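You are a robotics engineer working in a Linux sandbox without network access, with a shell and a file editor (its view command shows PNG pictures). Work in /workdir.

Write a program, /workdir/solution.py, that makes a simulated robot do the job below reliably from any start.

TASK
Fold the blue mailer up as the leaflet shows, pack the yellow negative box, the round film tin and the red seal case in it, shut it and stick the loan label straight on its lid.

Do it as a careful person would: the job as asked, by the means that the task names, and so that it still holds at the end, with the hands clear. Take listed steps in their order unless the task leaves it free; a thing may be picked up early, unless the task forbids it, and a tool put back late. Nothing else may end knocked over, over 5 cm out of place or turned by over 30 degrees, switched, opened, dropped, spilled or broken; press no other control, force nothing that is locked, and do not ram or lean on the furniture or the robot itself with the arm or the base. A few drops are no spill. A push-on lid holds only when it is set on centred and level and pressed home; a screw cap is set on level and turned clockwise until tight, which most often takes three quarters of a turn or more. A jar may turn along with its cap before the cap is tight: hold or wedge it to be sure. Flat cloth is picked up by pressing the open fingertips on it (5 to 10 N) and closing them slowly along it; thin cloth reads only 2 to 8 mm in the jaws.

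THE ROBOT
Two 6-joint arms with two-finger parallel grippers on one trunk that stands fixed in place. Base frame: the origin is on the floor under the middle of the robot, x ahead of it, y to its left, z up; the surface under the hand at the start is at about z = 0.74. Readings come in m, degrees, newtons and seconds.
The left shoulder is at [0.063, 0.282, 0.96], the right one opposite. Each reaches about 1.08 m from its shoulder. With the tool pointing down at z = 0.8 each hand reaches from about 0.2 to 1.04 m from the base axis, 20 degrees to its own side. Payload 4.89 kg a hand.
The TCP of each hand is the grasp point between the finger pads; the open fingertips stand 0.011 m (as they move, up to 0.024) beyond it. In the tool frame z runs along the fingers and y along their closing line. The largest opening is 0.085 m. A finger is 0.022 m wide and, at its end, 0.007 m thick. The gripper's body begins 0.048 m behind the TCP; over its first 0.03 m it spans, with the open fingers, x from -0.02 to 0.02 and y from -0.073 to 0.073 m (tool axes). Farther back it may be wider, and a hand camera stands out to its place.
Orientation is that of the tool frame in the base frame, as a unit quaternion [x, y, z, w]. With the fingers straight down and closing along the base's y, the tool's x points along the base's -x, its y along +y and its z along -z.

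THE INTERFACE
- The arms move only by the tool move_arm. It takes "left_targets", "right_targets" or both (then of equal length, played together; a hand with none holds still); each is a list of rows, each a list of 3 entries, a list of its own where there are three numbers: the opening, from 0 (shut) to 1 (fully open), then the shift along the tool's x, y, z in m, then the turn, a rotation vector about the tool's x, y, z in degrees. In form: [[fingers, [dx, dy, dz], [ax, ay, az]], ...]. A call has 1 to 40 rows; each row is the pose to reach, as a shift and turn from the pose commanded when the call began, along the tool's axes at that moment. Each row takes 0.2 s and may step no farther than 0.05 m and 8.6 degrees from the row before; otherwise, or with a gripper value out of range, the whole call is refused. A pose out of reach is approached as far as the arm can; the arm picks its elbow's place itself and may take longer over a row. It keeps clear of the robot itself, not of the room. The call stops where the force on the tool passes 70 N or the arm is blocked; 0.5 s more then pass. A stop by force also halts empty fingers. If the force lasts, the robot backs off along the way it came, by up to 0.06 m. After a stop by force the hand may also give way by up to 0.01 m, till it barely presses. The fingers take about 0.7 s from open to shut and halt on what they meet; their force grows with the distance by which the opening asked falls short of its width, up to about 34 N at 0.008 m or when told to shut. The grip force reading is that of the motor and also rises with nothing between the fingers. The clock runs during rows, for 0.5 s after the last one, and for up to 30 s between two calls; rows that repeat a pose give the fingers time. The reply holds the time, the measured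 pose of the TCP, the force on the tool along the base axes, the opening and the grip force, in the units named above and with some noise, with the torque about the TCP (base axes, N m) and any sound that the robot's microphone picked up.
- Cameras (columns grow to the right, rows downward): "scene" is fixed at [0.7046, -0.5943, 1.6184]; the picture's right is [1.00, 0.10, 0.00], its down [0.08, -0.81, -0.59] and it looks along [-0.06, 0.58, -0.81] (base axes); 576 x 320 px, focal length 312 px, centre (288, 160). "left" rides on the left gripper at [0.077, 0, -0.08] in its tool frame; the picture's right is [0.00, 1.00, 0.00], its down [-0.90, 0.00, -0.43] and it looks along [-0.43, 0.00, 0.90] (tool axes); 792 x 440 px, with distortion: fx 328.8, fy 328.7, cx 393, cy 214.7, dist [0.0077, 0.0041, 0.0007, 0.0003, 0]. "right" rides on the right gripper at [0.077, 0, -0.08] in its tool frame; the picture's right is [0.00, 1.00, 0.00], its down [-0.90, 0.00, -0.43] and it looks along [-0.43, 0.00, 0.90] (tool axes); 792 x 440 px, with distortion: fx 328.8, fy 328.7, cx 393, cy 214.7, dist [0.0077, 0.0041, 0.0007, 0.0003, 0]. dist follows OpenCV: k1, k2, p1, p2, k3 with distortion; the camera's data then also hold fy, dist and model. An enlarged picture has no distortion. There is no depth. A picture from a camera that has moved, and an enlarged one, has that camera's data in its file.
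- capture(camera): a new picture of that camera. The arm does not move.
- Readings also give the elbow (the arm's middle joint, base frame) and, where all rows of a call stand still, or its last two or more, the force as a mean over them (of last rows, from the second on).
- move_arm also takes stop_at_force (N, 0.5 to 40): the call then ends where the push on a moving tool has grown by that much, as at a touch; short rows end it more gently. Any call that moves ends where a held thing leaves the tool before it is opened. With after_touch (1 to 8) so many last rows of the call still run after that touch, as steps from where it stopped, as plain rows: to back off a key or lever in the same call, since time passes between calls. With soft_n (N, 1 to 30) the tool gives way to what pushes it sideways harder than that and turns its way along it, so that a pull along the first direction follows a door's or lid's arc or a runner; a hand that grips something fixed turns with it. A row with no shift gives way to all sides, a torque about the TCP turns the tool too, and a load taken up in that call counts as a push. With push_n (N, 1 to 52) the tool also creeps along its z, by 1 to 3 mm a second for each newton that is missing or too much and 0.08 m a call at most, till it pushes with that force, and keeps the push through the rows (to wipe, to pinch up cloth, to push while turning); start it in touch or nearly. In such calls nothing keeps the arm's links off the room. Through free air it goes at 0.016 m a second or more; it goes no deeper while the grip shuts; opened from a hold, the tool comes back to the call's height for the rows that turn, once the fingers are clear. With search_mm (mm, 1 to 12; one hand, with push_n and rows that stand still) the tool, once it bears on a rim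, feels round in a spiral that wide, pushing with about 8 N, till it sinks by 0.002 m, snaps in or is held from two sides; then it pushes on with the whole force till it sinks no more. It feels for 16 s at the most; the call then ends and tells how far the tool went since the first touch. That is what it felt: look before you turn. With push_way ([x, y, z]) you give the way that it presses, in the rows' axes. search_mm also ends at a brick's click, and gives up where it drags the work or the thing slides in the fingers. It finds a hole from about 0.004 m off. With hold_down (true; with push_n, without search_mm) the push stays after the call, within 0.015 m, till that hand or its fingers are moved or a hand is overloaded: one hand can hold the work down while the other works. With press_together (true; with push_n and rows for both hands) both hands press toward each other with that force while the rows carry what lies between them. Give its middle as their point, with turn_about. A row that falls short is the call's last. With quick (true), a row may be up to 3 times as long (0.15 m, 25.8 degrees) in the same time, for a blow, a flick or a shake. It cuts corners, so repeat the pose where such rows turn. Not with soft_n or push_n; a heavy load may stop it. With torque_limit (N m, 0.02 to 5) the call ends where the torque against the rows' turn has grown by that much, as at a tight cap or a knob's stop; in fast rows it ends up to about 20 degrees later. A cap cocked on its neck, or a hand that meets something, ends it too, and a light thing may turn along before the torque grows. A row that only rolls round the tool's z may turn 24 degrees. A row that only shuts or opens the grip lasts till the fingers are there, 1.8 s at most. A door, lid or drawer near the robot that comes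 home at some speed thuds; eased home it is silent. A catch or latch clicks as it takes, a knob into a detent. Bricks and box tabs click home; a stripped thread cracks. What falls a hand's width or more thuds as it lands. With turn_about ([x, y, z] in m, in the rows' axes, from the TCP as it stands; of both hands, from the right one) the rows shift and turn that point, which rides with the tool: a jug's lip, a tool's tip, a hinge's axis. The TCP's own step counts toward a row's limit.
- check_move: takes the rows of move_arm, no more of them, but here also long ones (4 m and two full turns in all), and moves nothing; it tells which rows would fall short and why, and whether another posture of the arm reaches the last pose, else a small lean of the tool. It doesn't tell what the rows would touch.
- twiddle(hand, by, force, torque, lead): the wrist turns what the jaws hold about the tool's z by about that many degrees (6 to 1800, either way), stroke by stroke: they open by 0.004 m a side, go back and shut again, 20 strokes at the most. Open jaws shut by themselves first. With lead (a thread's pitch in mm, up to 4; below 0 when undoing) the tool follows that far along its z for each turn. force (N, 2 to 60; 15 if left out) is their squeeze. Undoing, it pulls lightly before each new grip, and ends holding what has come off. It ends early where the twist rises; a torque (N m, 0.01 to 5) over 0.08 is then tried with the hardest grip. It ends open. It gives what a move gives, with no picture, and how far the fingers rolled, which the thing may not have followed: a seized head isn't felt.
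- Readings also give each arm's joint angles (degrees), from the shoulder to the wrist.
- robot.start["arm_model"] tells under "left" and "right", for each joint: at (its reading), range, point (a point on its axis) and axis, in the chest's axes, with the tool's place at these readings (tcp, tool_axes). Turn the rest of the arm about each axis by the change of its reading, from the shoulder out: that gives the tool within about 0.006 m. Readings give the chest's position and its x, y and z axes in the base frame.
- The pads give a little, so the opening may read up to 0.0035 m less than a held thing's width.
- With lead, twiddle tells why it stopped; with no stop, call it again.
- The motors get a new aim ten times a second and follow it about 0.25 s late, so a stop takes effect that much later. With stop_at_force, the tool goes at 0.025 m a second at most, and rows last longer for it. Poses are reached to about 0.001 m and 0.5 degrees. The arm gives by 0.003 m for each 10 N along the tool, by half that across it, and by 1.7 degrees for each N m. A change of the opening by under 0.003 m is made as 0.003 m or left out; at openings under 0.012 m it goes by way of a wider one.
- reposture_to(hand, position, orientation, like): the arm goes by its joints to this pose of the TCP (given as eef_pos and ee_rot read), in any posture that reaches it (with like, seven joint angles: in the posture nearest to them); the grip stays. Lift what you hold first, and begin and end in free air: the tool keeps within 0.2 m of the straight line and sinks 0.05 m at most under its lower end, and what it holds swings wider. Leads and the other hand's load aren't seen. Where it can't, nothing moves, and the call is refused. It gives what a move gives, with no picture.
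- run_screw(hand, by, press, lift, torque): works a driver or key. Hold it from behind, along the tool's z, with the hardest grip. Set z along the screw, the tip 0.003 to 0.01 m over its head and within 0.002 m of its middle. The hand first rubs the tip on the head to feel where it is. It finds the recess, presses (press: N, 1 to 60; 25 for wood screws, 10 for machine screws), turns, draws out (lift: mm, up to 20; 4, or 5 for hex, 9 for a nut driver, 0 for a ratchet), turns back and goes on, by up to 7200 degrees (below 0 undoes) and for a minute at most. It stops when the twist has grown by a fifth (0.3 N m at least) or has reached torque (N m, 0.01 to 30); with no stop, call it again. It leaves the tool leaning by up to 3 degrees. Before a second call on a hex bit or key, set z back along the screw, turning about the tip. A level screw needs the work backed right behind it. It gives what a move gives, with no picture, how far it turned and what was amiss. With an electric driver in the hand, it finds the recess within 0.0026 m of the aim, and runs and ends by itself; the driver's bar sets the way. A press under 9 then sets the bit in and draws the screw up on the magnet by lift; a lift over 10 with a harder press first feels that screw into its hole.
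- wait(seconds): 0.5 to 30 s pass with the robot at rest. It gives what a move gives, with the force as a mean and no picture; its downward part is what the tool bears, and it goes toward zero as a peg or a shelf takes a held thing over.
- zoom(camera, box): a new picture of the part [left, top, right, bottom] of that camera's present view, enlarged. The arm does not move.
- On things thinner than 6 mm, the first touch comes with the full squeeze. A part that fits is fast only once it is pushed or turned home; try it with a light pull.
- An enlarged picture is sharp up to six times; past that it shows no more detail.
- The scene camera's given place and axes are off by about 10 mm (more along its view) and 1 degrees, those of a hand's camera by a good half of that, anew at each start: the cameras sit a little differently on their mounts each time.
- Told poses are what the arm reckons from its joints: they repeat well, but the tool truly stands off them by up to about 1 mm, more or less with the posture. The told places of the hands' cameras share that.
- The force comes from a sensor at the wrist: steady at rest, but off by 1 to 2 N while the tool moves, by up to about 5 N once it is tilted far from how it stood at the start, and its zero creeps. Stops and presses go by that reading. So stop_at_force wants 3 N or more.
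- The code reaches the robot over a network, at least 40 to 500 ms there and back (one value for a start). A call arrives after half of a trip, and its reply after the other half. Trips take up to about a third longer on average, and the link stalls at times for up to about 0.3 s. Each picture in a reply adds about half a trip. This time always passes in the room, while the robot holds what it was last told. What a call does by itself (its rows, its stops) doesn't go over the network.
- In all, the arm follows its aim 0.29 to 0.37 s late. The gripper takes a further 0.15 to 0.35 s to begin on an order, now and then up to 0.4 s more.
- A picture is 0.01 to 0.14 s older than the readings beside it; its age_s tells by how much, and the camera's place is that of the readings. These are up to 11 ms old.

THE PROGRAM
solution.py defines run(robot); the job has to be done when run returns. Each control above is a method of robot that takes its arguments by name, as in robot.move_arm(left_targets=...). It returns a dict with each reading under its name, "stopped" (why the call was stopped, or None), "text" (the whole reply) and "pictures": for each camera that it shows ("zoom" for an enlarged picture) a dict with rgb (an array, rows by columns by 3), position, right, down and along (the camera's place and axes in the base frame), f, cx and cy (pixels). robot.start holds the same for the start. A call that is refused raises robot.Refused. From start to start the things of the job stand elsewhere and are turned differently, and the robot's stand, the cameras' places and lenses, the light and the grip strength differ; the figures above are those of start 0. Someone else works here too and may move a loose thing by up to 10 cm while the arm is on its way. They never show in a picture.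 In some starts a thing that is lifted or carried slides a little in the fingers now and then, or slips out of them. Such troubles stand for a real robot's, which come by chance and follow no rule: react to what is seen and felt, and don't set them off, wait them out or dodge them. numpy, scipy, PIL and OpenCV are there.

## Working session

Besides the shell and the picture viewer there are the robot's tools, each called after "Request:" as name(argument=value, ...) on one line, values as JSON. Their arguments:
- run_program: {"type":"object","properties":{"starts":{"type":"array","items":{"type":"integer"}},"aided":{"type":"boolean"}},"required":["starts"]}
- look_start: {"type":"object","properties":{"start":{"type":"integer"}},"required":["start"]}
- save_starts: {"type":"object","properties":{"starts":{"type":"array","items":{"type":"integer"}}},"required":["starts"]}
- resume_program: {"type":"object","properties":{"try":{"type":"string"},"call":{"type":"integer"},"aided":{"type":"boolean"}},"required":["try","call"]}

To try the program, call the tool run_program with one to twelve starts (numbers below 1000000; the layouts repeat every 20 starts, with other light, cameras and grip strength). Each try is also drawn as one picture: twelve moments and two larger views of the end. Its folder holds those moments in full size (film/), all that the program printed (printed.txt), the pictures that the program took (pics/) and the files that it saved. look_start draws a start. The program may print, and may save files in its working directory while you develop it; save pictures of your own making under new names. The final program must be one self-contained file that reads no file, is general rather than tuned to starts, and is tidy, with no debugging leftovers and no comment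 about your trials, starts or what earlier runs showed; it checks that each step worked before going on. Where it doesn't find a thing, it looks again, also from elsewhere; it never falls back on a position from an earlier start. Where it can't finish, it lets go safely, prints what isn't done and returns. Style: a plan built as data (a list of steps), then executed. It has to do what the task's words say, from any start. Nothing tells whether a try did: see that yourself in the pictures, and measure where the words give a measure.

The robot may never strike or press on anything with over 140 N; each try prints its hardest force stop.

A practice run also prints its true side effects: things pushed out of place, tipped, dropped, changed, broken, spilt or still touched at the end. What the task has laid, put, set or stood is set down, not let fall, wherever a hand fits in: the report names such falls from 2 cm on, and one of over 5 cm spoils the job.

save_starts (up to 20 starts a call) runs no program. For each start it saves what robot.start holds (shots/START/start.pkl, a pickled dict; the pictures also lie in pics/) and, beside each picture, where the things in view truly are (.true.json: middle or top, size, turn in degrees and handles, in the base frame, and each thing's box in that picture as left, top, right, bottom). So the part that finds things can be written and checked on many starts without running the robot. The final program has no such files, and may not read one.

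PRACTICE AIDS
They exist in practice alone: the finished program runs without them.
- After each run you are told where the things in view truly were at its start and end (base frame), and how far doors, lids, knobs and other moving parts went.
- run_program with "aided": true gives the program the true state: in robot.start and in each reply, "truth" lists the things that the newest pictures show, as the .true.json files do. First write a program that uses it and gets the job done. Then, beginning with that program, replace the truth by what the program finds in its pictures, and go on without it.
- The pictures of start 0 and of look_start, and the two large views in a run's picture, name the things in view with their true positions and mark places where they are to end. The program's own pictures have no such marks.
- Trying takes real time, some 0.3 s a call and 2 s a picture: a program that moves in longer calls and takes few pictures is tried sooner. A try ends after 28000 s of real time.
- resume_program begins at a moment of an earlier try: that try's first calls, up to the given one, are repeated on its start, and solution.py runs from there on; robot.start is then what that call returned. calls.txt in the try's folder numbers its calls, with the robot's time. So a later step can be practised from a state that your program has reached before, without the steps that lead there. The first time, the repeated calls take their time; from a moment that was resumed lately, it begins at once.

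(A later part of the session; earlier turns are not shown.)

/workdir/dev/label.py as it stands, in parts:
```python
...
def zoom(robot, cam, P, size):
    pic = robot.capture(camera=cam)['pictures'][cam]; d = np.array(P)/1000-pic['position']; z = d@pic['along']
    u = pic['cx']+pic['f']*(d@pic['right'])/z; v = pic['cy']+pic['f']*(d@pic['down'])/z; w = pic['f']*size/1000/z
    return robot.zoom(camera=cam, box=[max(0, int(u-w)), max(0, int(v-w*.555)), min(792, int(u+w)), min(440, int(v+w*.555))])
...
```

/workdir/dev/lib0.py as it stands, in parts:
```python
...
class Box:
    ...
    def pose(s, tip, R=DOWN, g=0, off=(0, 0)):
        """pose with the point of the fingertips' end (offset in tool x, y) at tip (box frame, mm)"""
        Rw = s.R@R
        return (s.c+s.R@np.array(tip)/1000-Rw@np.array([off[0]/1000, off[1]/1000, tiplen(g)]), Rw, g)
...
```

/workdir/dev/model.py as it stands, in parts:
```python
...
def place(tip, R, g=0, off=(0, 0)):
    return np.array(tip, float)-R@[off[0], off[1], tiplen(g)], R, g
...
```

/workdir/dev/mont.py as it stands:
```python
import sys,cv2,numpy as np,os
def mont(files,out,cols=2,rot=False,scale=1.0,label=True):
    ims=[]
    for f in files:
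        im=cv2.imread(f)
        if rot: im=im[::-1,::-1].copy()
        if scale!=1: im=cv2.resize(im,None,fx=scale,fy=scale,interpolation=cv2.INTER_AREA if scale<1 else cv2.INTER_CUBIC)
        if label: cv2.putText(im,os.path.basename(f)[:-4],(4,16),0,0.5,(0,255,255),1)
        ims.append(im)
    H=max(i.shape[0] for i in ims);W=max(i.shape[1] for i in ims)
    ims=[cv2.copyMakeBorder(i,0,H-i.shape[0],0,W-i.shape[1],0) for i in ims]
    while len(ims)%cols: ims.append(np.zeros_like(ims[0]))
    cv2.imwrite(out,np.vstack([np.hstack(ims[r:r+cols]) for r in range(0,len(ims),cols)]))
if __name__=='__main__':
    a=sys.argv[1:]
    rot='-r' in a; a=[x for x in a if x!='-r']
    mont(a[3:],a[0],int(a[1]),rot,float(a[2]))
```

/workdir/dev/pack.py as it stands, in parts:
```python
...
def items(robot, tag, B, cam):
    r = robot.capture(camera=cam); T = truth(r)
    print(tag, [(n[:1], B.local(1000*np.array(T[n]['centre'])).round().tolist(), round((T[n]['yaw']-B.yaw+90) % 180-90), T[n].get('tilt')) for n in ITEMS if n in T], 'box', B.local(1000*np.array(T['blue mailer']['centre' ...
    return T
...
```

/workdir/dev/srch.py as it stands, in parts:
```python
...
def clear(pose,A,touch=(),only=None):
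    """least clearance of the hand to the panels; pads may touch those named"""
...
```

View /workdir/view/a.png

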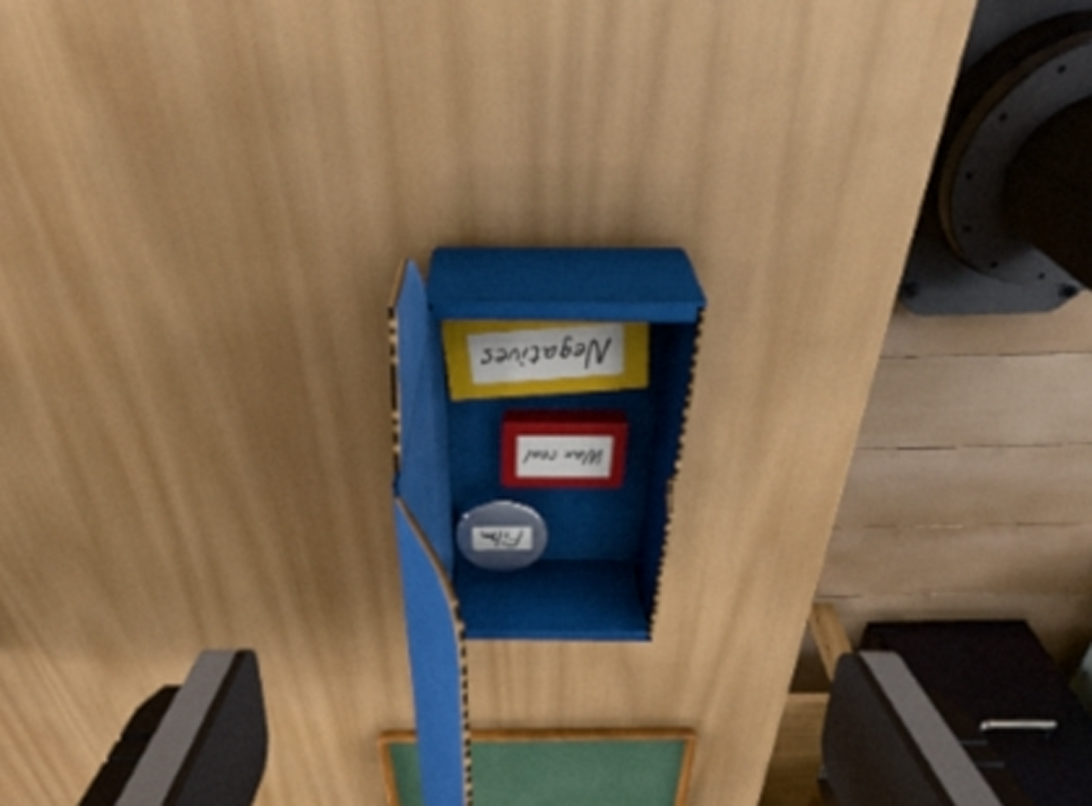

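```bash
mkdir -p /workdir/src; cd /workdir; cat > src/1_geometry.py <<'EOF'
"""Folds the blue mailer, packs three things in it, shuts it and sticks the loan label on its lid.

Lengths are in mm, angles in degrees, forces in N. The mailer's frame has its origin on the table under the middle of
its floor, X toward the lid, Y to the left and Z up. A pose is that of a hand's TCP, with the opening of its fingers.
"""
import math
from collections import namedtuple

import cv2
import numpy as np
from scipy.optimize import least_squares
from scipy.spatial.transform import Rotation

# ---------------------------------------------------------------------------------------------------------- geometry

HANDS = ('left', 'right')
TABLE = 740.
FULL_OPENING = 85.
UP = np.array([0., 0., 1.])
DOWN = np.diag([-1., 1., -1.])

Pose = namedtuple('Pose', 'p R g')


class Hitch(Exception):
    """Something did not go as planned; the step may be tried again after a new look."""


def vec(*parts):
    return np.array(parts, float)


def cos(angle):
    return math.cos(math.radians(angle))


def sin(angle):
    return math.sin(math.radians(angle))


def wrap(angle, period=360):
    return (angle + period / 2) % period - period / 2


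def turn_y(angle):
    return np.array([[cos(angle), 0, sin(angle)], [0, 1, 0], [-sin(angle), 0, cos(angle)]])


def turn_z(angle):
    return np.array([[cos(angle), -sin(angle), 0], [sin(angle), cos(angle), 0], [0, 0, 1]])


def lean(toward, by, camera=180):
    """The tool pointing down with its camera on the bearing `camera`, then tipped `by` to the bearing `toward`."""
    return turn_z(toward) @ turn_y(by) @ turn_z(camera - 180 - toward) @ DOWN


def tip_length(g):
    return float(np.interp(g, [0, .25, .5, .75, 1], [23.6, 23.6, 22, 17.6, 10.6]))


def tip_corners(g, sides=(-1, 1)):
    """The corners of the fingertips along the tool's axes, from the point midway between the tips."""
    return np.array([(x, side * (FULL_OPENING / 2 * g + y), z)
                     for x in (-11, 11) for side in sides for y, z in ((0, 0), (4.5, 0), (10, -6))])


def tip_at(point, R, g=0., across=0.):
    """The pose that brings the point between the fingertips, or one `across` along the closing line, to `point`."""
    return Pose(vec(*point) - R @ vec(0, across, tip_length(g)), R, g)


def pad_at(point, R, g, way):
    """The pose that brings the tip of the pad that lies toward `way` to `point`."""
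    return tip_at(point, R, g, np.sign(R[:, 1] @ way) * FULL_OPENING / 2 * g)


def against(point, R, normal=UP, g=0.):
    """The pose in which the fingertips just touch, at `point`, a surface with that normal."""
    return tip_at(vec(*point) + normal * (tip_corners(g) @ R.T @ -normal).max(), R, g)


def one_against(point, R, normal, g, way):
    """Like `against`, for the one finger that lies toward `way`."""
    side = np.sign(R[:, 1] @ way)
    across = side * (FULL_OPENING / 2 * g + 2.25)
    corners = tip_corners(g, [side]) - vec(0, across, 0)
    return tip_at(point + normal * (corners @ R.T @ -normal).max(), R, g, across)


def shifted(pose, by, g=None):
    return Pose(pose.p + by, pose.R, pose.g if g is None else g)


def looking(point, distance, camera=180, slant=0):
    """The pose in which a hand's camera looks at `point` from the bearing `camera`, `slant` off the vertical."""
    R = turn_z(camera - 180) @ DOWN @ turn_y(25.5 - slant)
    return Pose(vec(*point) - R @ (distance * vec(-.43, 0, .903) + vec(77, 0, -80)), R, 1.)


class Frame:
    """A level frame in the room. With `mirror` its Y runs to the right, so that poses serve for either side."""

    def __init__(self, x, y, yaw, z=TABLE, mirror=False):
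        self.origin, self.yaw, self.mirror = vec(x, y, z), yaw, mirror
        self.flip = np.diag([1., -1. if mirror else 1., 1.])
        self.R = turn_z(yaw) @ self.flip

    def __call__(self, item):
        """A point, points, a pose or a list of poses, from this frame into the robot's."""
        if isinstance(item, Pose):
            return Pose(self(item.p), self.R @ item.R @ self.flip, item.g)
        if isinstance(item, list):
            return [self(part) for part in item]
        return self.origin + np.asarray(item) @ self.R.T

    def local(self, item):
        if isinstance(item, Pose):
            return Pose(self.local(item.p), self.R.T @ item.R @ self.flip, item.g)
        return (np.asarray(item) - self.origin) @ self.R


class Prism:
    """A convex outline drawn out from z = 0 to `height`. `bare(a, b)` tells sides that lack the faces' colour."""

    def __init__(self, outline, height, bare=lambda a, b: False):
        start = np.array(outline, float)
        if cv2.contourArea(np.float32(start), oriented=True) < 0:
            start = start[::-1]
        end = np.roll(start, -1, 0)
        lengths = np.linalg.norm(end - start, axis=1)
        along = np.c_[(end - start) / lengths[:, None], 0 * lengths]
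        self.sides = len(start)
        self.corners = np.array([(*point, z) for z in (0, height) for point in start])
        self.normals = np.vstack([np.cross(along, UP), -UP, UP])
        self.offsets = np.r_[(self.normals[:-2, :2] * start).sum(1), 0, height]
        self.coloured = np.array([not bare(a, b) for a, b in zip(start, end)] + [True, True])
        marks = [((*(a + (b - a) * (k + .5) / count), z), way)
                 for a, b, way, count in zip(start, end, along, np.ceil(lengths / 6).astype(int))
                 for k in range(count) for z in (0, height)]
        self.marks, self.tangents = (np.array(part) for part in zip(*marks))


def rectangle(length, width):
    return [(x * length / 2, y * width / 2) for x, y in ((-1, -1), (1, -1), (1, 1), (-1, 1))]


# -------------------------------------------------------------------------------------------------------- the mailer

BOARD = 3.
RIM = 66.
Panel = namedtuple('Panel', 'parent hinge outward outline')


def blank():
    """The panels of the flat mailer; each hangs by a crease on its parent. L and R name those of the two sides."""
    def both(half):
        return half + [(x, -y) for x, y in half[::-1]]

    panels = {
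        'floor': Panel(None, None, None, both([(-61.5, 108.3), (61.5, 108.3)])),
        'front': Panel('floor', (-61.5, 0), (-1, 0), both([(-124.3, 104.7), (-61.5, 104.7)])),
        'back': Panel('floor', (61.5, 0), (1, 0), both([(61.5, 104.7), (124.5, 104.7)])),
        'lid': Panel('back', (124.5, 0), (1, 0), both([(124.5, 97.3), (244, 97.3)])),
        'flap': Panel('lid', (244, 0), (1, 0), both([(244, 92), (282, 92), (295, 86), (300, 73)]))}
    ear = [(64, 104.7), (64, 160), (67, 162.7), (107, 162.7), (119.5, 138), (122, 104.7)]
    for side, sign in (('L', 1), ('R', -1)):
        for name, parent, outline in (
                ('front ear', 'front', [(-x, y) for x, y in ear]),
                ('back ear', 'back', ear),
                ('outer', 'floor', [(-62.5, 108.3), (-62.5, 171.4), (62.5, 171.4), (62.5, 108.3)]),
                ('top', side + 'outer', [(-58, 171.4), (-58, 178), (58, 178), (58, 171.4)]),
                ('inner', side + 'top', [(-58, 178), (-55.5, 240), (55.5, 240), (58, 178)]),
                ('wing', 'lid', [(127, 97.3), (129, 108), (140, 123), (157, 138), (178, 151), (218, 151), (237, 97.3)])):
            panels[side + name] = Panel(parent, (0, sign * outline[0][1]), (0, sign), [(x, sign * y) for x, y in outline])
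    return panels


PANELS = blank()


def panel_prism(name):
    creases = [panel for other, panel in PANELS.items() if panel.parent and name in (other, panel.parent)]

    def cut(a, b):
        return not any(max(abs((end - crease.hinge) @ crease.outward) for end in (a, b)) < .1 for crease in creases)
    return Prism(PANELS[name].outline, BOARD, cut)


PRISMS = {name: panel_prism(name) for name in PANELS}


def folded(bends, R=np.eye(3), t=np.zeros(3)):
    """Where each panel lies, as (R, t), when the creases are bent by the given angles and the floor lies at (R, t)."""
    places = {'floor': (R, t)}
    for name, (parent, hinge, outward, _) in PANELS.items():
        if parent:
            base, shift = places[parent]
            angle, out, pivot = bends.get(name, 0), vec(*outward, 0), vec(*hinge, BOARD / 2)
            swing = np.outer(UP, out) - np.outer(out, UP)
            turn = np.eye(3) + sin(angle) * swing + (1 - cos(angle)) * swing @ swing
            places[name] = base @ turn, base @ (pivot - turn @ pivot) + shift
    return places


def spot(name, point, bends):
    """Where a point of the flat blank is once it is folded, and the normal of that panel's outer face."""
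    R, t = folded(bends)[name]
    return R @ vec(*point) + t, -R[:, 2]


def pushing(name, x, y, R, bends):
    """The pose in which the shut fingers touch a panel's outer face."""
    point, normal = spot(name, (x, y, 0), bends)
    return against(point, R, normal)


EOF
cat > src/3_sight.py <<'EOF'
# ------------------------------------------------------------------------------------------------------------- sight

class View:
    """A hand camera's picture, freed of distortion. `clear` is where the hand's own fingers can't be."""

    def __init__(self, hand, picture, opening, mount):
        self.hand = hand
        self.focal = vec(picture['f'], picture.get('fy', picture['f']))
        self.centre = vec(picture['cx'], picture['cy']) - .5
        lens = np.array([[self.focal[0], 0, self.centre[0]], [0, self.focal[1], self.centre[1]], [0, 0, 1]])
        self.rgb = cv2.undistort(np.float32(picture['rgb']), lens, vec(*picture.get('dist', [0] * 5)))
        self.told = 1000 * vec(*picture['position']), np.array([picture[k] for k in ('right', 'down', 'along')], float)
        self.remount(mount)
        rows, columns = self.rgb.shape[:2]
        x, y = np.meshgrid(abs(np.arange(columns) - self.centre[0]), np.arange(rows) - self.centre[1])
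        x, y = x / self.focal[0], y / self.focal[1] - .12
        self.clear = (y < 0) | (x > .47 + 1.4 * y) | ((x < .25 * opening - .05) & (y < .48))
        self.clear[:4] = self.clear[-4:] = self.clear[:, :4] = self.clear[:, -4:] = False

    def remount(self, mount):
        """Corrects the told place of the camera by a shift and a turn along its own axes."""
        position, axes = self.told
        self.position = position + mount[:3] @ axes
        self.axes = Rotation.from_rotvec(np.radians(mount[3:])).as_matrix() @ axes

    def project(self, points):
        local = (points - self.position) @ self.axes.T
        return self.centre + self.focal * local[..., :2] / np.maximum(local[..., 2:], 20)

    def rays(self, pixels):
        return np.c_[(pixels - self.centre) / self.focal, np.ones(len(pixels))] @ self.axes

    def on_level(self, pixels, z):
        rays = self.rays(np.asarray(pixels, float).reshape(-1, 2))
        return self.position + rays * (z - self.position[2]) / np.minimum(rays[:, 2:], -.05)


def sample(image, pixels):
    pixels = np.float32(pixels)
    return cv2.remap(np.float32(image), pixels[..., 0], pixels[..., 1], cv2.INTER_LINEAR)


def first_met(view, pixels, solids):
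    """For each pixel: whether it should show the colour of the solids, and the depth of what it shows."""
    rays = view.rays(pixels)
    depth, coloured = np.full(len(rays), np.inf), np.zeros(len(rays), bool)
    for prism, R, t in solids:
        slope = rays @ R @ prism.normals.T
        crossing = (prism.offsets - prism.normals @ ((view.position - t) @ R)) / np.where(slope == 0, 1e-9, slope)
        entry = np.where(slope < 0, crossing, -np.inf)
        near = entry.max(1)
        met = (near > 0) & (near < np.where(slope < 0, np.inf, crossing).min(1)) & (near < depth)
        depth[met], coloured[met] = near[met], prism.coloured[entry[met].argmax(1)]
    return coloured, depth


Edges = namedtuple('Edges', 'solid marks normals found expected')


def find_edges(view, colour, solids, reach):
    """Finds, within `reach` pixels, the visible borders of the solids' colour, which is where `colour` is above 0."""
    solid = np.concatenate([[k] * len(prism.marks) for k, (prism, _, _) in enumerate(solids)])
    marks = np.vstack([prism.marks for prism, _, _ in solids])
    points = np.vstack([prism.marks @ R.T + t for prism, R, t in solids])
    pixels = view.project(points)
    along = view.project(points + np.vstack([prism.tangents @ R.T for prism, R, _ in solids])) - pixels
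    along /= np.linalg.norm(along, axis=1, keepdims=True) + 1e-9
    normals = along[:, ::-1] * [1, -1]
    shown, depth = first_met(view, np.vstack([pixels + k * normals for k in (-1.2, -.1, .1, 1.2)]), solids)
    shown, depth = shown.reshape(4, -1), depth.reshape(4, -1)[1:3].min(0)
    border = (shown[0] == shown[1]) & (shown[1] != shown[2]) & (shown[2] == shown[3])
    border &= abs(depth - (points - view.position) @ view.axes[2]) < 2
    border &= sample(view.clear, pixels[None])[0] > .99
    normals[shown[2]] *= -1
    solid, marks, pixels, along, normals = (part[border] for part in (solid, marks, pixels, along, normals))
    if not border.any():
        return Edges(solid, marks, normals, pixels, 0)
    steps = np.arange(-reach - 2, reach + 2.1, .5)
    line = pixels[:, None] + steps[:, None] * normals[:, None]
    profile = sum(sample(colour, line + k * along[:, None]) for k in (-1.3, 0, 1.3)) / 3
    drop = profile[:, 2:-6] - profile[:, 6:-2]
    inside, outside = profile[:, :-8], np.minimum(profile[:, 6:-2], profile[:, 8:])
    worth = drop * (inside > 3) * (outside < .4 * inside) * (1 - .5 * (steps[4:-4] / reach) ** 2)
    rows, best = np.arange(len(pixels)), worth.argmax(1).clip(1, drop.shape[1] - 2)
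    before, peak, after = (drop[rows, best + k] for k in (-1, 0, 1))
    offset = steps[4:-4][best] + .5 * ((before - after) / np.minimum(2 * (before - 2 * peak + after), -1e-6)).clip(-1, 1)
    good = worth[rows, best] > 6
    return Edges(solid[good], marks[good], normals[good], (pixels + offset[:, None] * normals)[good], len(pixels))


def fit_edges(views, colours, model, values, spreads, reaches=(8, 4, 2.5, 2.5)):
    """Adjusts `values` so that the solids `model(values)` meet the colour's borders in the views.

    Gives the values and the share of the expected border that was met.
    """
    first = values = vec(*values)
    for reach in reaches:
        edges = [find_edges(view, colour, model(values), reach) for view, colour in zip(views, colours)]

        def misses(trial):
            _, R, t = zip(*model(trial))
            R, t = np.array(R), np.array(t)
            return np.concatenate([
                ((view.project(np.einsum('nij,nj->ni', R[e.solid], e.marks) + t[e.solid]) - e.found) * e.normals).sum(1)
                for view, e in zip(views, edges)])

        def cost(trial):
            miss = misses(trial) / (reach / 4)
            return np.r_[np.sign(miss) * np.sqrt(np.log1p(miss ** 2)) * reach / 4, (trial - first) / spreads]
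        values = least_squares(cost, values, max_nfev=12, ftol=1e-3).x
    return values, (abs(misses(values)) < 1.2).sum() / max(1, sum(e.expected for e in edges))


def drawn(view, solids):
    """The picture, 1 for their colour and 0 for the rest, that the solids should give."""
    image = np.zeros(view.clear.shape, np.float32)
    placed = [(prism, prism.corners @ R.T + t, (view.position - t) @ R) for prism, R, t in solids]
    for prism, corners, eye in sorted(placed, key=lambda entry: entry[1][:, 2].mean()):
        pixels, n = np.int32(view.project(corners) * 8), prism.sides
        for k in np.flatnonzero(prism.normals @ eye > prism.offsets)[::-1]:
            face = pixels[[k, (k + 1) % n, (k + 1) % n + n, k + n]] if k < n else pixels[(k - n) * n:][:n]
            cv2.fillConvexPoly(image, face, float(prism.coloured[k]), shift=3)
    return image


def blue(view):
    return view.rgb[..., 2] - 1.25 * view.rgb[..., 0]


def blue_share(view):
    """1 where the picture shows the mailer's blue, 0 where it shows anything else, its cut edges included."""
    smooth = cv2.GaussianBlur(view.rgb, (0, 0), .6)
    hue = (smooth[..., 2] - smooth[..., 0]) / (smooth.sum(-1) + 10)
    level = np.maximum(cv2.dilate(hue, np.ones((7, 7))), .34)
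    return np.clip((hue / level - .35) / .35, 0, 1)


class Mailer:
    """Where the mailer stands and how far its creases are bent."""

    def __init__(self, x, y, yaw, bends):
        self.place, self.bends = vec(x, y, yaw), dict(bends)

    def frame(self, mirror=False):
        return Frame(*self.place, mirror=mirror)

    def changed(self, changes):
        return Mailer(*(changes.get(key, value) for key, value in zip(('x', 'y', 'yaw'), self.place)),
                      {name: changes.get(name, bend) for name, bend in self.bends.items()})

    def value(self, key):
        return self.bends[key] if key in self.bends else self.place[('x', 'y', 'yaw').index(key)]

    def solids(self):
        frame = self.frame()
        return [(PRISMS[name], R, t) for name, (R, t) in folded(self.bends, frame.R, frame.origin).items()]


def find_blank(views):
    """The flat mailer's rough place, by matching its outline to the blue on the table."""
    cell, half = 5., 64
    x, y = np.meshgrid(np.arange(100, 1250, cell), np.arange(-800, 800, cell), indexing='ij')
    ground = np.dstack([x, y, 0 * x + TABLE])
    seen = sum(sample((2 * blue_share(view) - 1) * view.clear, view.project(ground)) for view in views).clip(-1, 1)
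    best = 0, None
    for yaw in range(-180, 180, 3):
        shape = np.zeros((2 * half + 1,) * 2, np.float32)
        for prism in PRISMS.values():
            corners = (prism.corners[:prism.sides] @ turn_z(yaw).T)[:, 1::-1] / cell + half
            cv2.fillConvexPoly(shape, np.int32(corners * 8), 1., shift=3)
        match = cv2.filter2D(seen, -1, shape / shape.sum(), borderType=cv2.BORDER_CONSTANT)
        at = np.unravel_index(match.argmax(), match.shape)
        if match[at] > best[0]:
            best = match[at], Mailer(x[at], y[at], yaw, {name: 0. for name in PANELS if name != 'floor'})
    return best[1] if best[0] > .5 else None


def calibrate(views, mailer):
    """Fits both cameras' mounts together with the flat mailer's place; gives the mailer, the mounts and the fit."""
    def mounts(values):
        return {'left': values[3:9], 'right': values[9:15]}

    def model(values):
        for view in views:
            view.remount(mounts(values)[view.hand])
        return Mailer(*values[:3], mailer.bends).solids()
    spreads = vec(50, 50, 20, *[4, 4, 4, .5, .5, .5] * 2)
    values, fit = fit_edges(views, [blue(view) for view in views], model, np.r_[mailer.place, np.zeros(12)], spreads,
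                            (16, 12, 8, 4, 2.5, 2.5))
    return Mailer(*values[:3], mailer.bends), mounts(values), fit


EOF
cat > dev/t_cal.py <<'EOF'
import sys,pickle,time
exec(open('src/1_geometry.py').read()+open('src/3_sight.py').read())
np.set_printoptions(precision=2,suppress=True,linewidth=200)
for f in sys.argv[1:]:
    L=pickle.load(open(f,'rb')); T={k:v for e in L for k,v in e['truth'].items()}
    V=[View(e['hand'],e['pic'],1,np.zeros(6)) for e in L if e['tag'] in('wide','park')]
    t=time.time(); m=find_blank(V[:2]); t1=time.time(); m2,mo,fit=calibrate(V,m)
    print(m.place,m2.place,np.array(T['blue mailer']['centre'][:2])*1000,T['blue mailer']['yaw']+90,mo,round(fit,2),round(t1-t,1),round(time.time()-t1,1))
    names=list(PANELS); res={}
    ims=[]
    for v in V:
        S=m2.solids(); e=find_edges(v,blue(v),S,3); _,R,tt=zip(*S); R=np.array(R);tt=np.array(tt)
        P=v.on_level(e.found,TABLE+3); loc=m2.frame().local(P); 
        for k,mk,q in zip(e.solid,e.marks,loc):
            if mk[2]<1: continue
            pr=PRISMS[names[k]]; d=pr.normals[:-2]@mk-pr.offsets[:-2]; j=d.argmax()
            res.setdefault((names[k],tuple(pr.corners[j,:2]),tuple(pr.corners[(j+1)%pr.sides,:2])),[]).append(pr.normals[j]@(q-mk))
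        im=np.uint8(v.rgb[:,:,::-1].clip(0,255)).copy(); im[~v.clear]//=2
        for p in e.found: cv2.circle(im,tuple(np.int32(p*8)),4,(0,255,255),-1,shift=3)
        ims.append(im)
    cv2.imwrite('view/a.png',np.vstack([np.hstack(ims[:2]),np.hstack(ims[2:4])]))
    for k,r in res.items():
        if len(r)>3: print(k[0],[float(x) for x in k[1]+k[2]],len(r),'%.1f %.1f'%(np.median(r),np.std(r)))
EOF
python3 dev/t_cal.py runs/042_start19/log.pkl
```

```text
[670.  95.  -9.] [660.17  99.53  -7.77] [661.  99.] -8.0 {'left': array([ -3.84,  -0.09, -13.76,  -0.22,  -0.38,   0.38]), 'right': array([-1.97, -1.76, -0.79, -0.41, -0.76,  0.61])} 0.93 1.2 2.0
front [-124.3, 104.7, -124.3, -104.7] 128 -0.1 0.2
back [124.5, -104.7, 124.5, 104.7] 5 -1.0 0.4
lid [244.0, -97.3, 244.0, 97.3] 5 0.0 0.1
flap [282.0, 92.0, 244.0, 92.0] 17 0.3 0.3
Lfront ear [-64.0, 160.0, -67.0, 162.7] 4 -2.4 0.2
Lfront ear [-67.0, 162.7, -107.0, 162.7] 28 -0.4 0.3
Lfront ear [-107.0, 162.7, -119.5, 138.0] 20 -0.3 0.3
Lfront ear [-119.5, 138.0, -122.0, 104.7] 19 0.4 0.2
Lback ear [122.0, 104.7, 119.5, 138.0] 18 0.4 0.3
Lback ear [119.5, 138.0, 107.0, 162.7] 14 -0.2 0.4
Lback ear [107.0, 162.7, 67.0, 162.7] 28 -0.4 0.3
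Lback ear [67.0, 162.7, 64.0, 160.0] 4 -2.1 0.3
Louter [62.5, 108.3, 62.5, 171.4] 8 -0.1 0.4
Louter [62.5, 171.4, -62.5, 171.4] 6 0.6 0.5
Louter [-62.5, 171.4, -62.5, 108.3] 8 0.0 0.3
Ltop [58.0, 171.4, 58.0, 178.0] 8 0.8 0.4
Ltop [-58.0, 178.0, -58.0, 171.4] 8 0.8 0.5
Linner [58.0, 178.0, 55.5, 240.0] 41 0.3 0.4
Linner [55.5, 240.0, -55.5, 240.0] 57 -0.4 0.8
Linner [-55.5, 240.0, -58.0, 178.0] 43 0.3 0.2
Lwing [237.0, 97.3, 218.0, 151.0] 30 0.2 0.2
Lwing [218.0, 151.0, 178.0, 151.0] 18 -0.1 0.2
Lwing [178.0, 151.0, 157.0, 138.0] 14 0.6 0.3
Lwing [157.0, 138.0, 140.0, 123.0] 12 1.1 0.3
Lwing [140.0, 123.0, 129.0, 108.0] 12 0.9 0.5
Lwing [129.0, 108.0, 127.0, 97.3] 5 -0.8 0.4
Rfront ear [-122.0, -104.7, -119.5, -138.0] 24 0.4 0.3
Rfront ear [-119.5, -138.0, -107.0, -162.7] 17 -0.4 0.5
Rfront ear [-107.0, -162.7, -67.0, -162.7] 22 -0.4 0.2
Rfront ear [-67.0, -162.7, -64.0, -160.0] 4 -2.1 0.6
Router [-62.5, -108.3, -62.5, -171.4] 8 0.0 0.1
Router [-62.5, -171.4, 62.5, -171.4] 4 0.7 0.2
Router [62.5, -171.4, 62.5, -108.3] 8 -0.3 0.5
Rtop [-58.0, -171.4, -58.0, -178.0] 8 1.1 0.4
Rtop [58.0, -178.0, 58.0, -171.4] 6 0.6 0.4
Rinner [-58.0, -178.0, -55.5, -240.0] 44 0.3 0.2
Rinner [-55.5, -240.0, 55.5, -240.0] 67 -0.5 0.9
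Rinner [55.5, -240.0, 58.0, -178.0] 39 0.4 0.2
flap [244.0, -92.0, 282.0, -92.0] 10 0.9 0.5
flap [282.0, -92.0, 295.0, -86.0] 4 -0.1 0.6
flap [295.0, -86.0, 300.0, -73.0] 6 -0.0 0.4
flap [300.0, -73.0, 300.0, 73.0] 50 0.1 0.1
flap [300.0, 73.0, 295.0, 86.0] 6 0.0 0.4
flap [295.0, 86.0, 282.0, 92.0] 6 0.1 0.3
Lfront ear [-64.0, 104.7, -64.0, 160.0] 5 -2.0 0.4
Rback ear [67.0, -162.7, 107.0, -162.7] 14 -0.2 0.3
Rback ear [107.0, -162.7, 119.5, -138.0] 10 -0.3 0.3
Rback ear [119.5, -138.0, 122.0, -104.7] 12 0.3 0.2
Rwing [127.0, -97.3, 129.0, -108.0] 4 -1.0 0.4
Rwing [129.0, -108.0, 140.0, -123.0] 8 0.5 0.5
Rwing [140.0, -123.0, 157.0, -138.0] 8 0.7 0.4
Rwing [157.0, -138.0, 178.0, -151.0] 6 0.7 0.3
Rback ear [64.0, -104.7, 64.0, -160.0] 4 -1.7 0.2
Rwing [178.0, -151.0, 218.0, -151.0] 7 0.1 0.1
Rwing [218.0, -151.0, 237.0, -97.3] 10 -0.1 0.1
```

View /workdir/view/a.png

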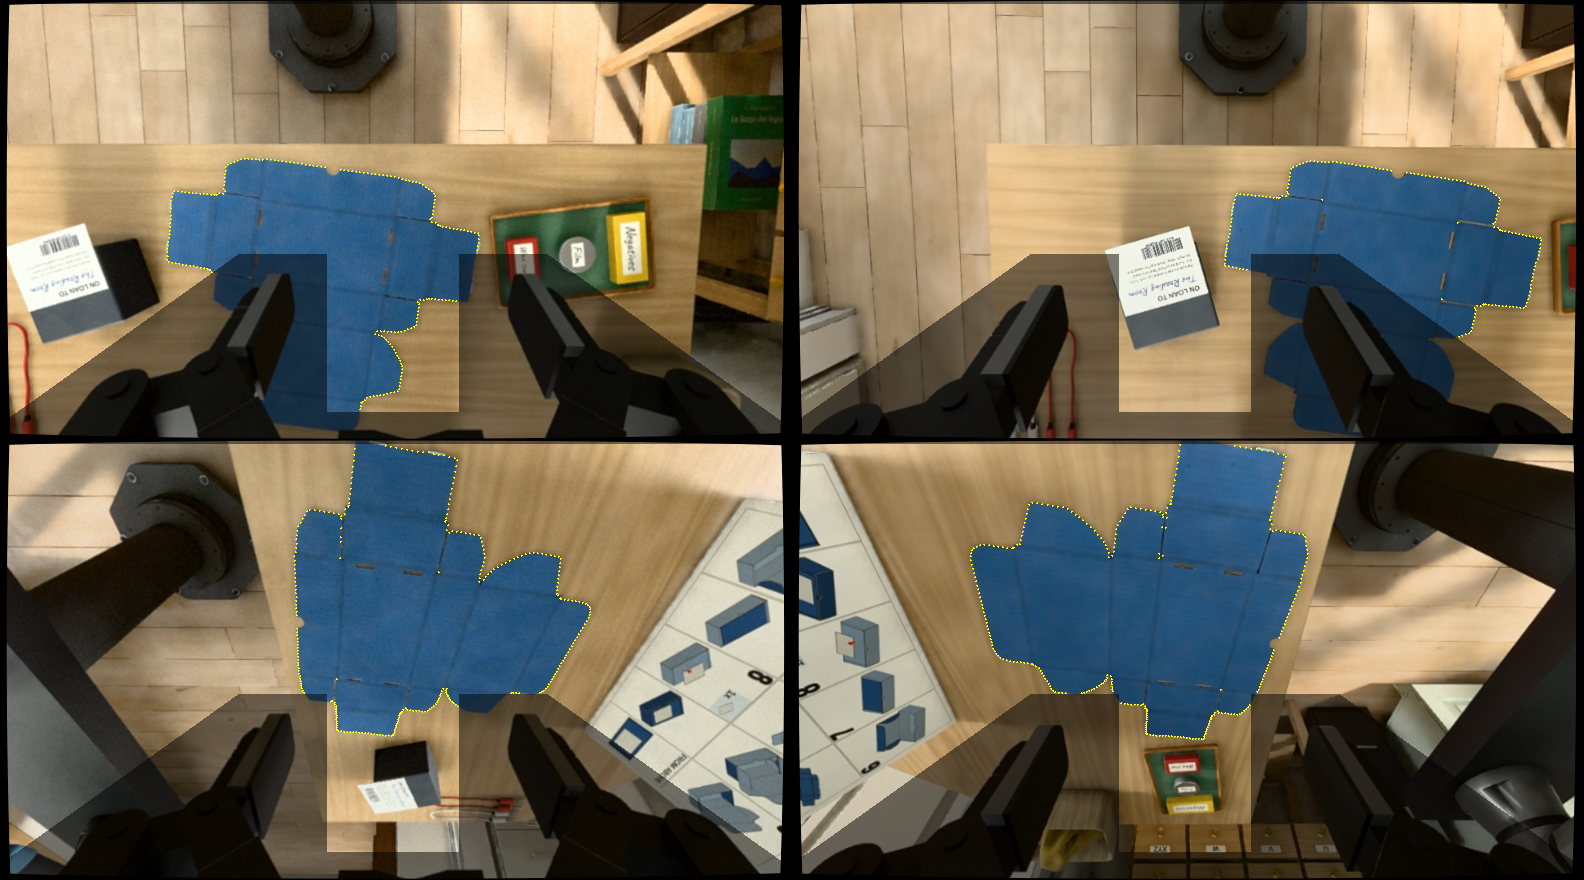

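```bash
cd /workdir; ls runs/040_start6/pics | grep png | tr '\n' ' '; P=runs/032_start6/pics; Q=runs/040_start6/pics; python3 dev/mont.py view/a.png 3 0.6 $P/431_left.png $P/436_left.png $P/439_left.png $P/446_left.png $P/461_left.png $P/488_left.png $(ls $Q/*left.png | sed -n '2p;7p;$p')
```

```text
585_zoom.png 588_right.png 594_right.png 597_left.png 599_left.png 601_left.png 603_left.png 606_left.png 608_left.png 610_left.png 617_left.png 619_left.png 621_left.png 623_left.png 625_left.png 627_left.png 630_left.png 632_left.png 
```

View /workdir/view/a.png

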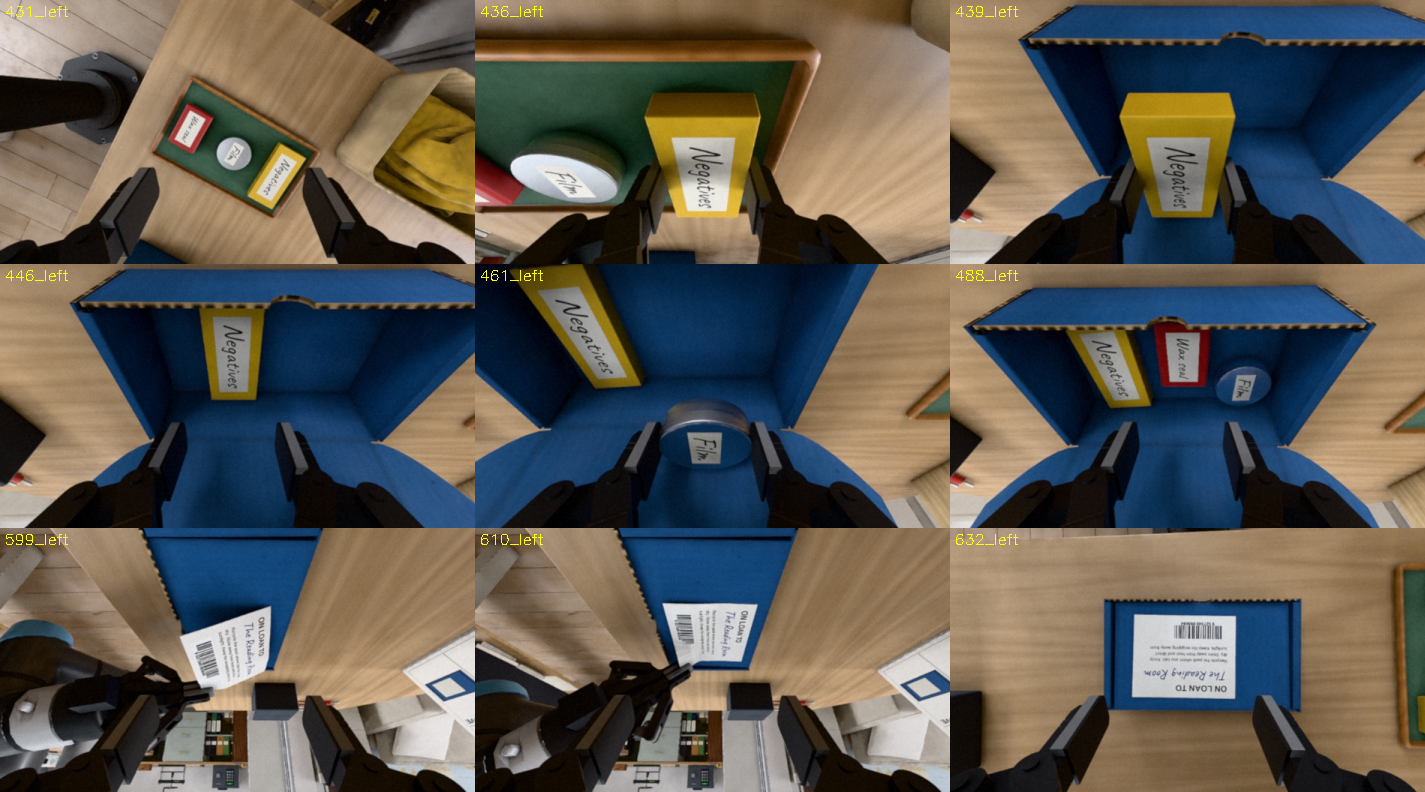

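```bash
cd /workdir; cat > /tmp/m.py <<'EOF'
import sys,pickle
exec(open('src/1_geometry.py').read()+open('src/3_sight.py').read())
L=pickle.load(open('runs/042_start19/log.pkl','rb')); T={k:v for e in L for k,v in e['truth'].items()}
mo={'left': vec( -3.84,  -0.09, -13.76,  -0.22,  -0.38,   0.38), 'right': vec(-1.97, -1.76, -0.79, -0.41, -0.76,  0.61)}
ims=[]
for e,n,z in ((L[4],'round film tin',762),(L[5],'loan label',815)):
    v=View(e['hand'],e['pic'],1,mo[e['hand']]); t=T[n]; F=Frame(t['centre'][0]*1000,t['centre'][1]*1000,t['yaw'],z)
    y,x=np.meshgrid(np.arange(-130,130,.25),np.arange(-80,80,.25))
    im=np.uint8(sample(v.rgb,v.project(F(np.dstack([x,y,0*x])))))[:,:,::-1].copy()
    for k in range(0,1040,40): cv2.line(im,(k,0),(k,8+8*(k%200==120)),(0,0,255))
    for k in range(0,640,40): cv2.line(im,(0,k),(8+8*(k%200==120),k),(0,0,255))
    ims.append(im)
cv2.imwrite('view/a.png',np.vstack([ims[0][80:560],ims[1][60:580]]))
EOF
python3 /tmp/m.py
```

```text
(no output)
```

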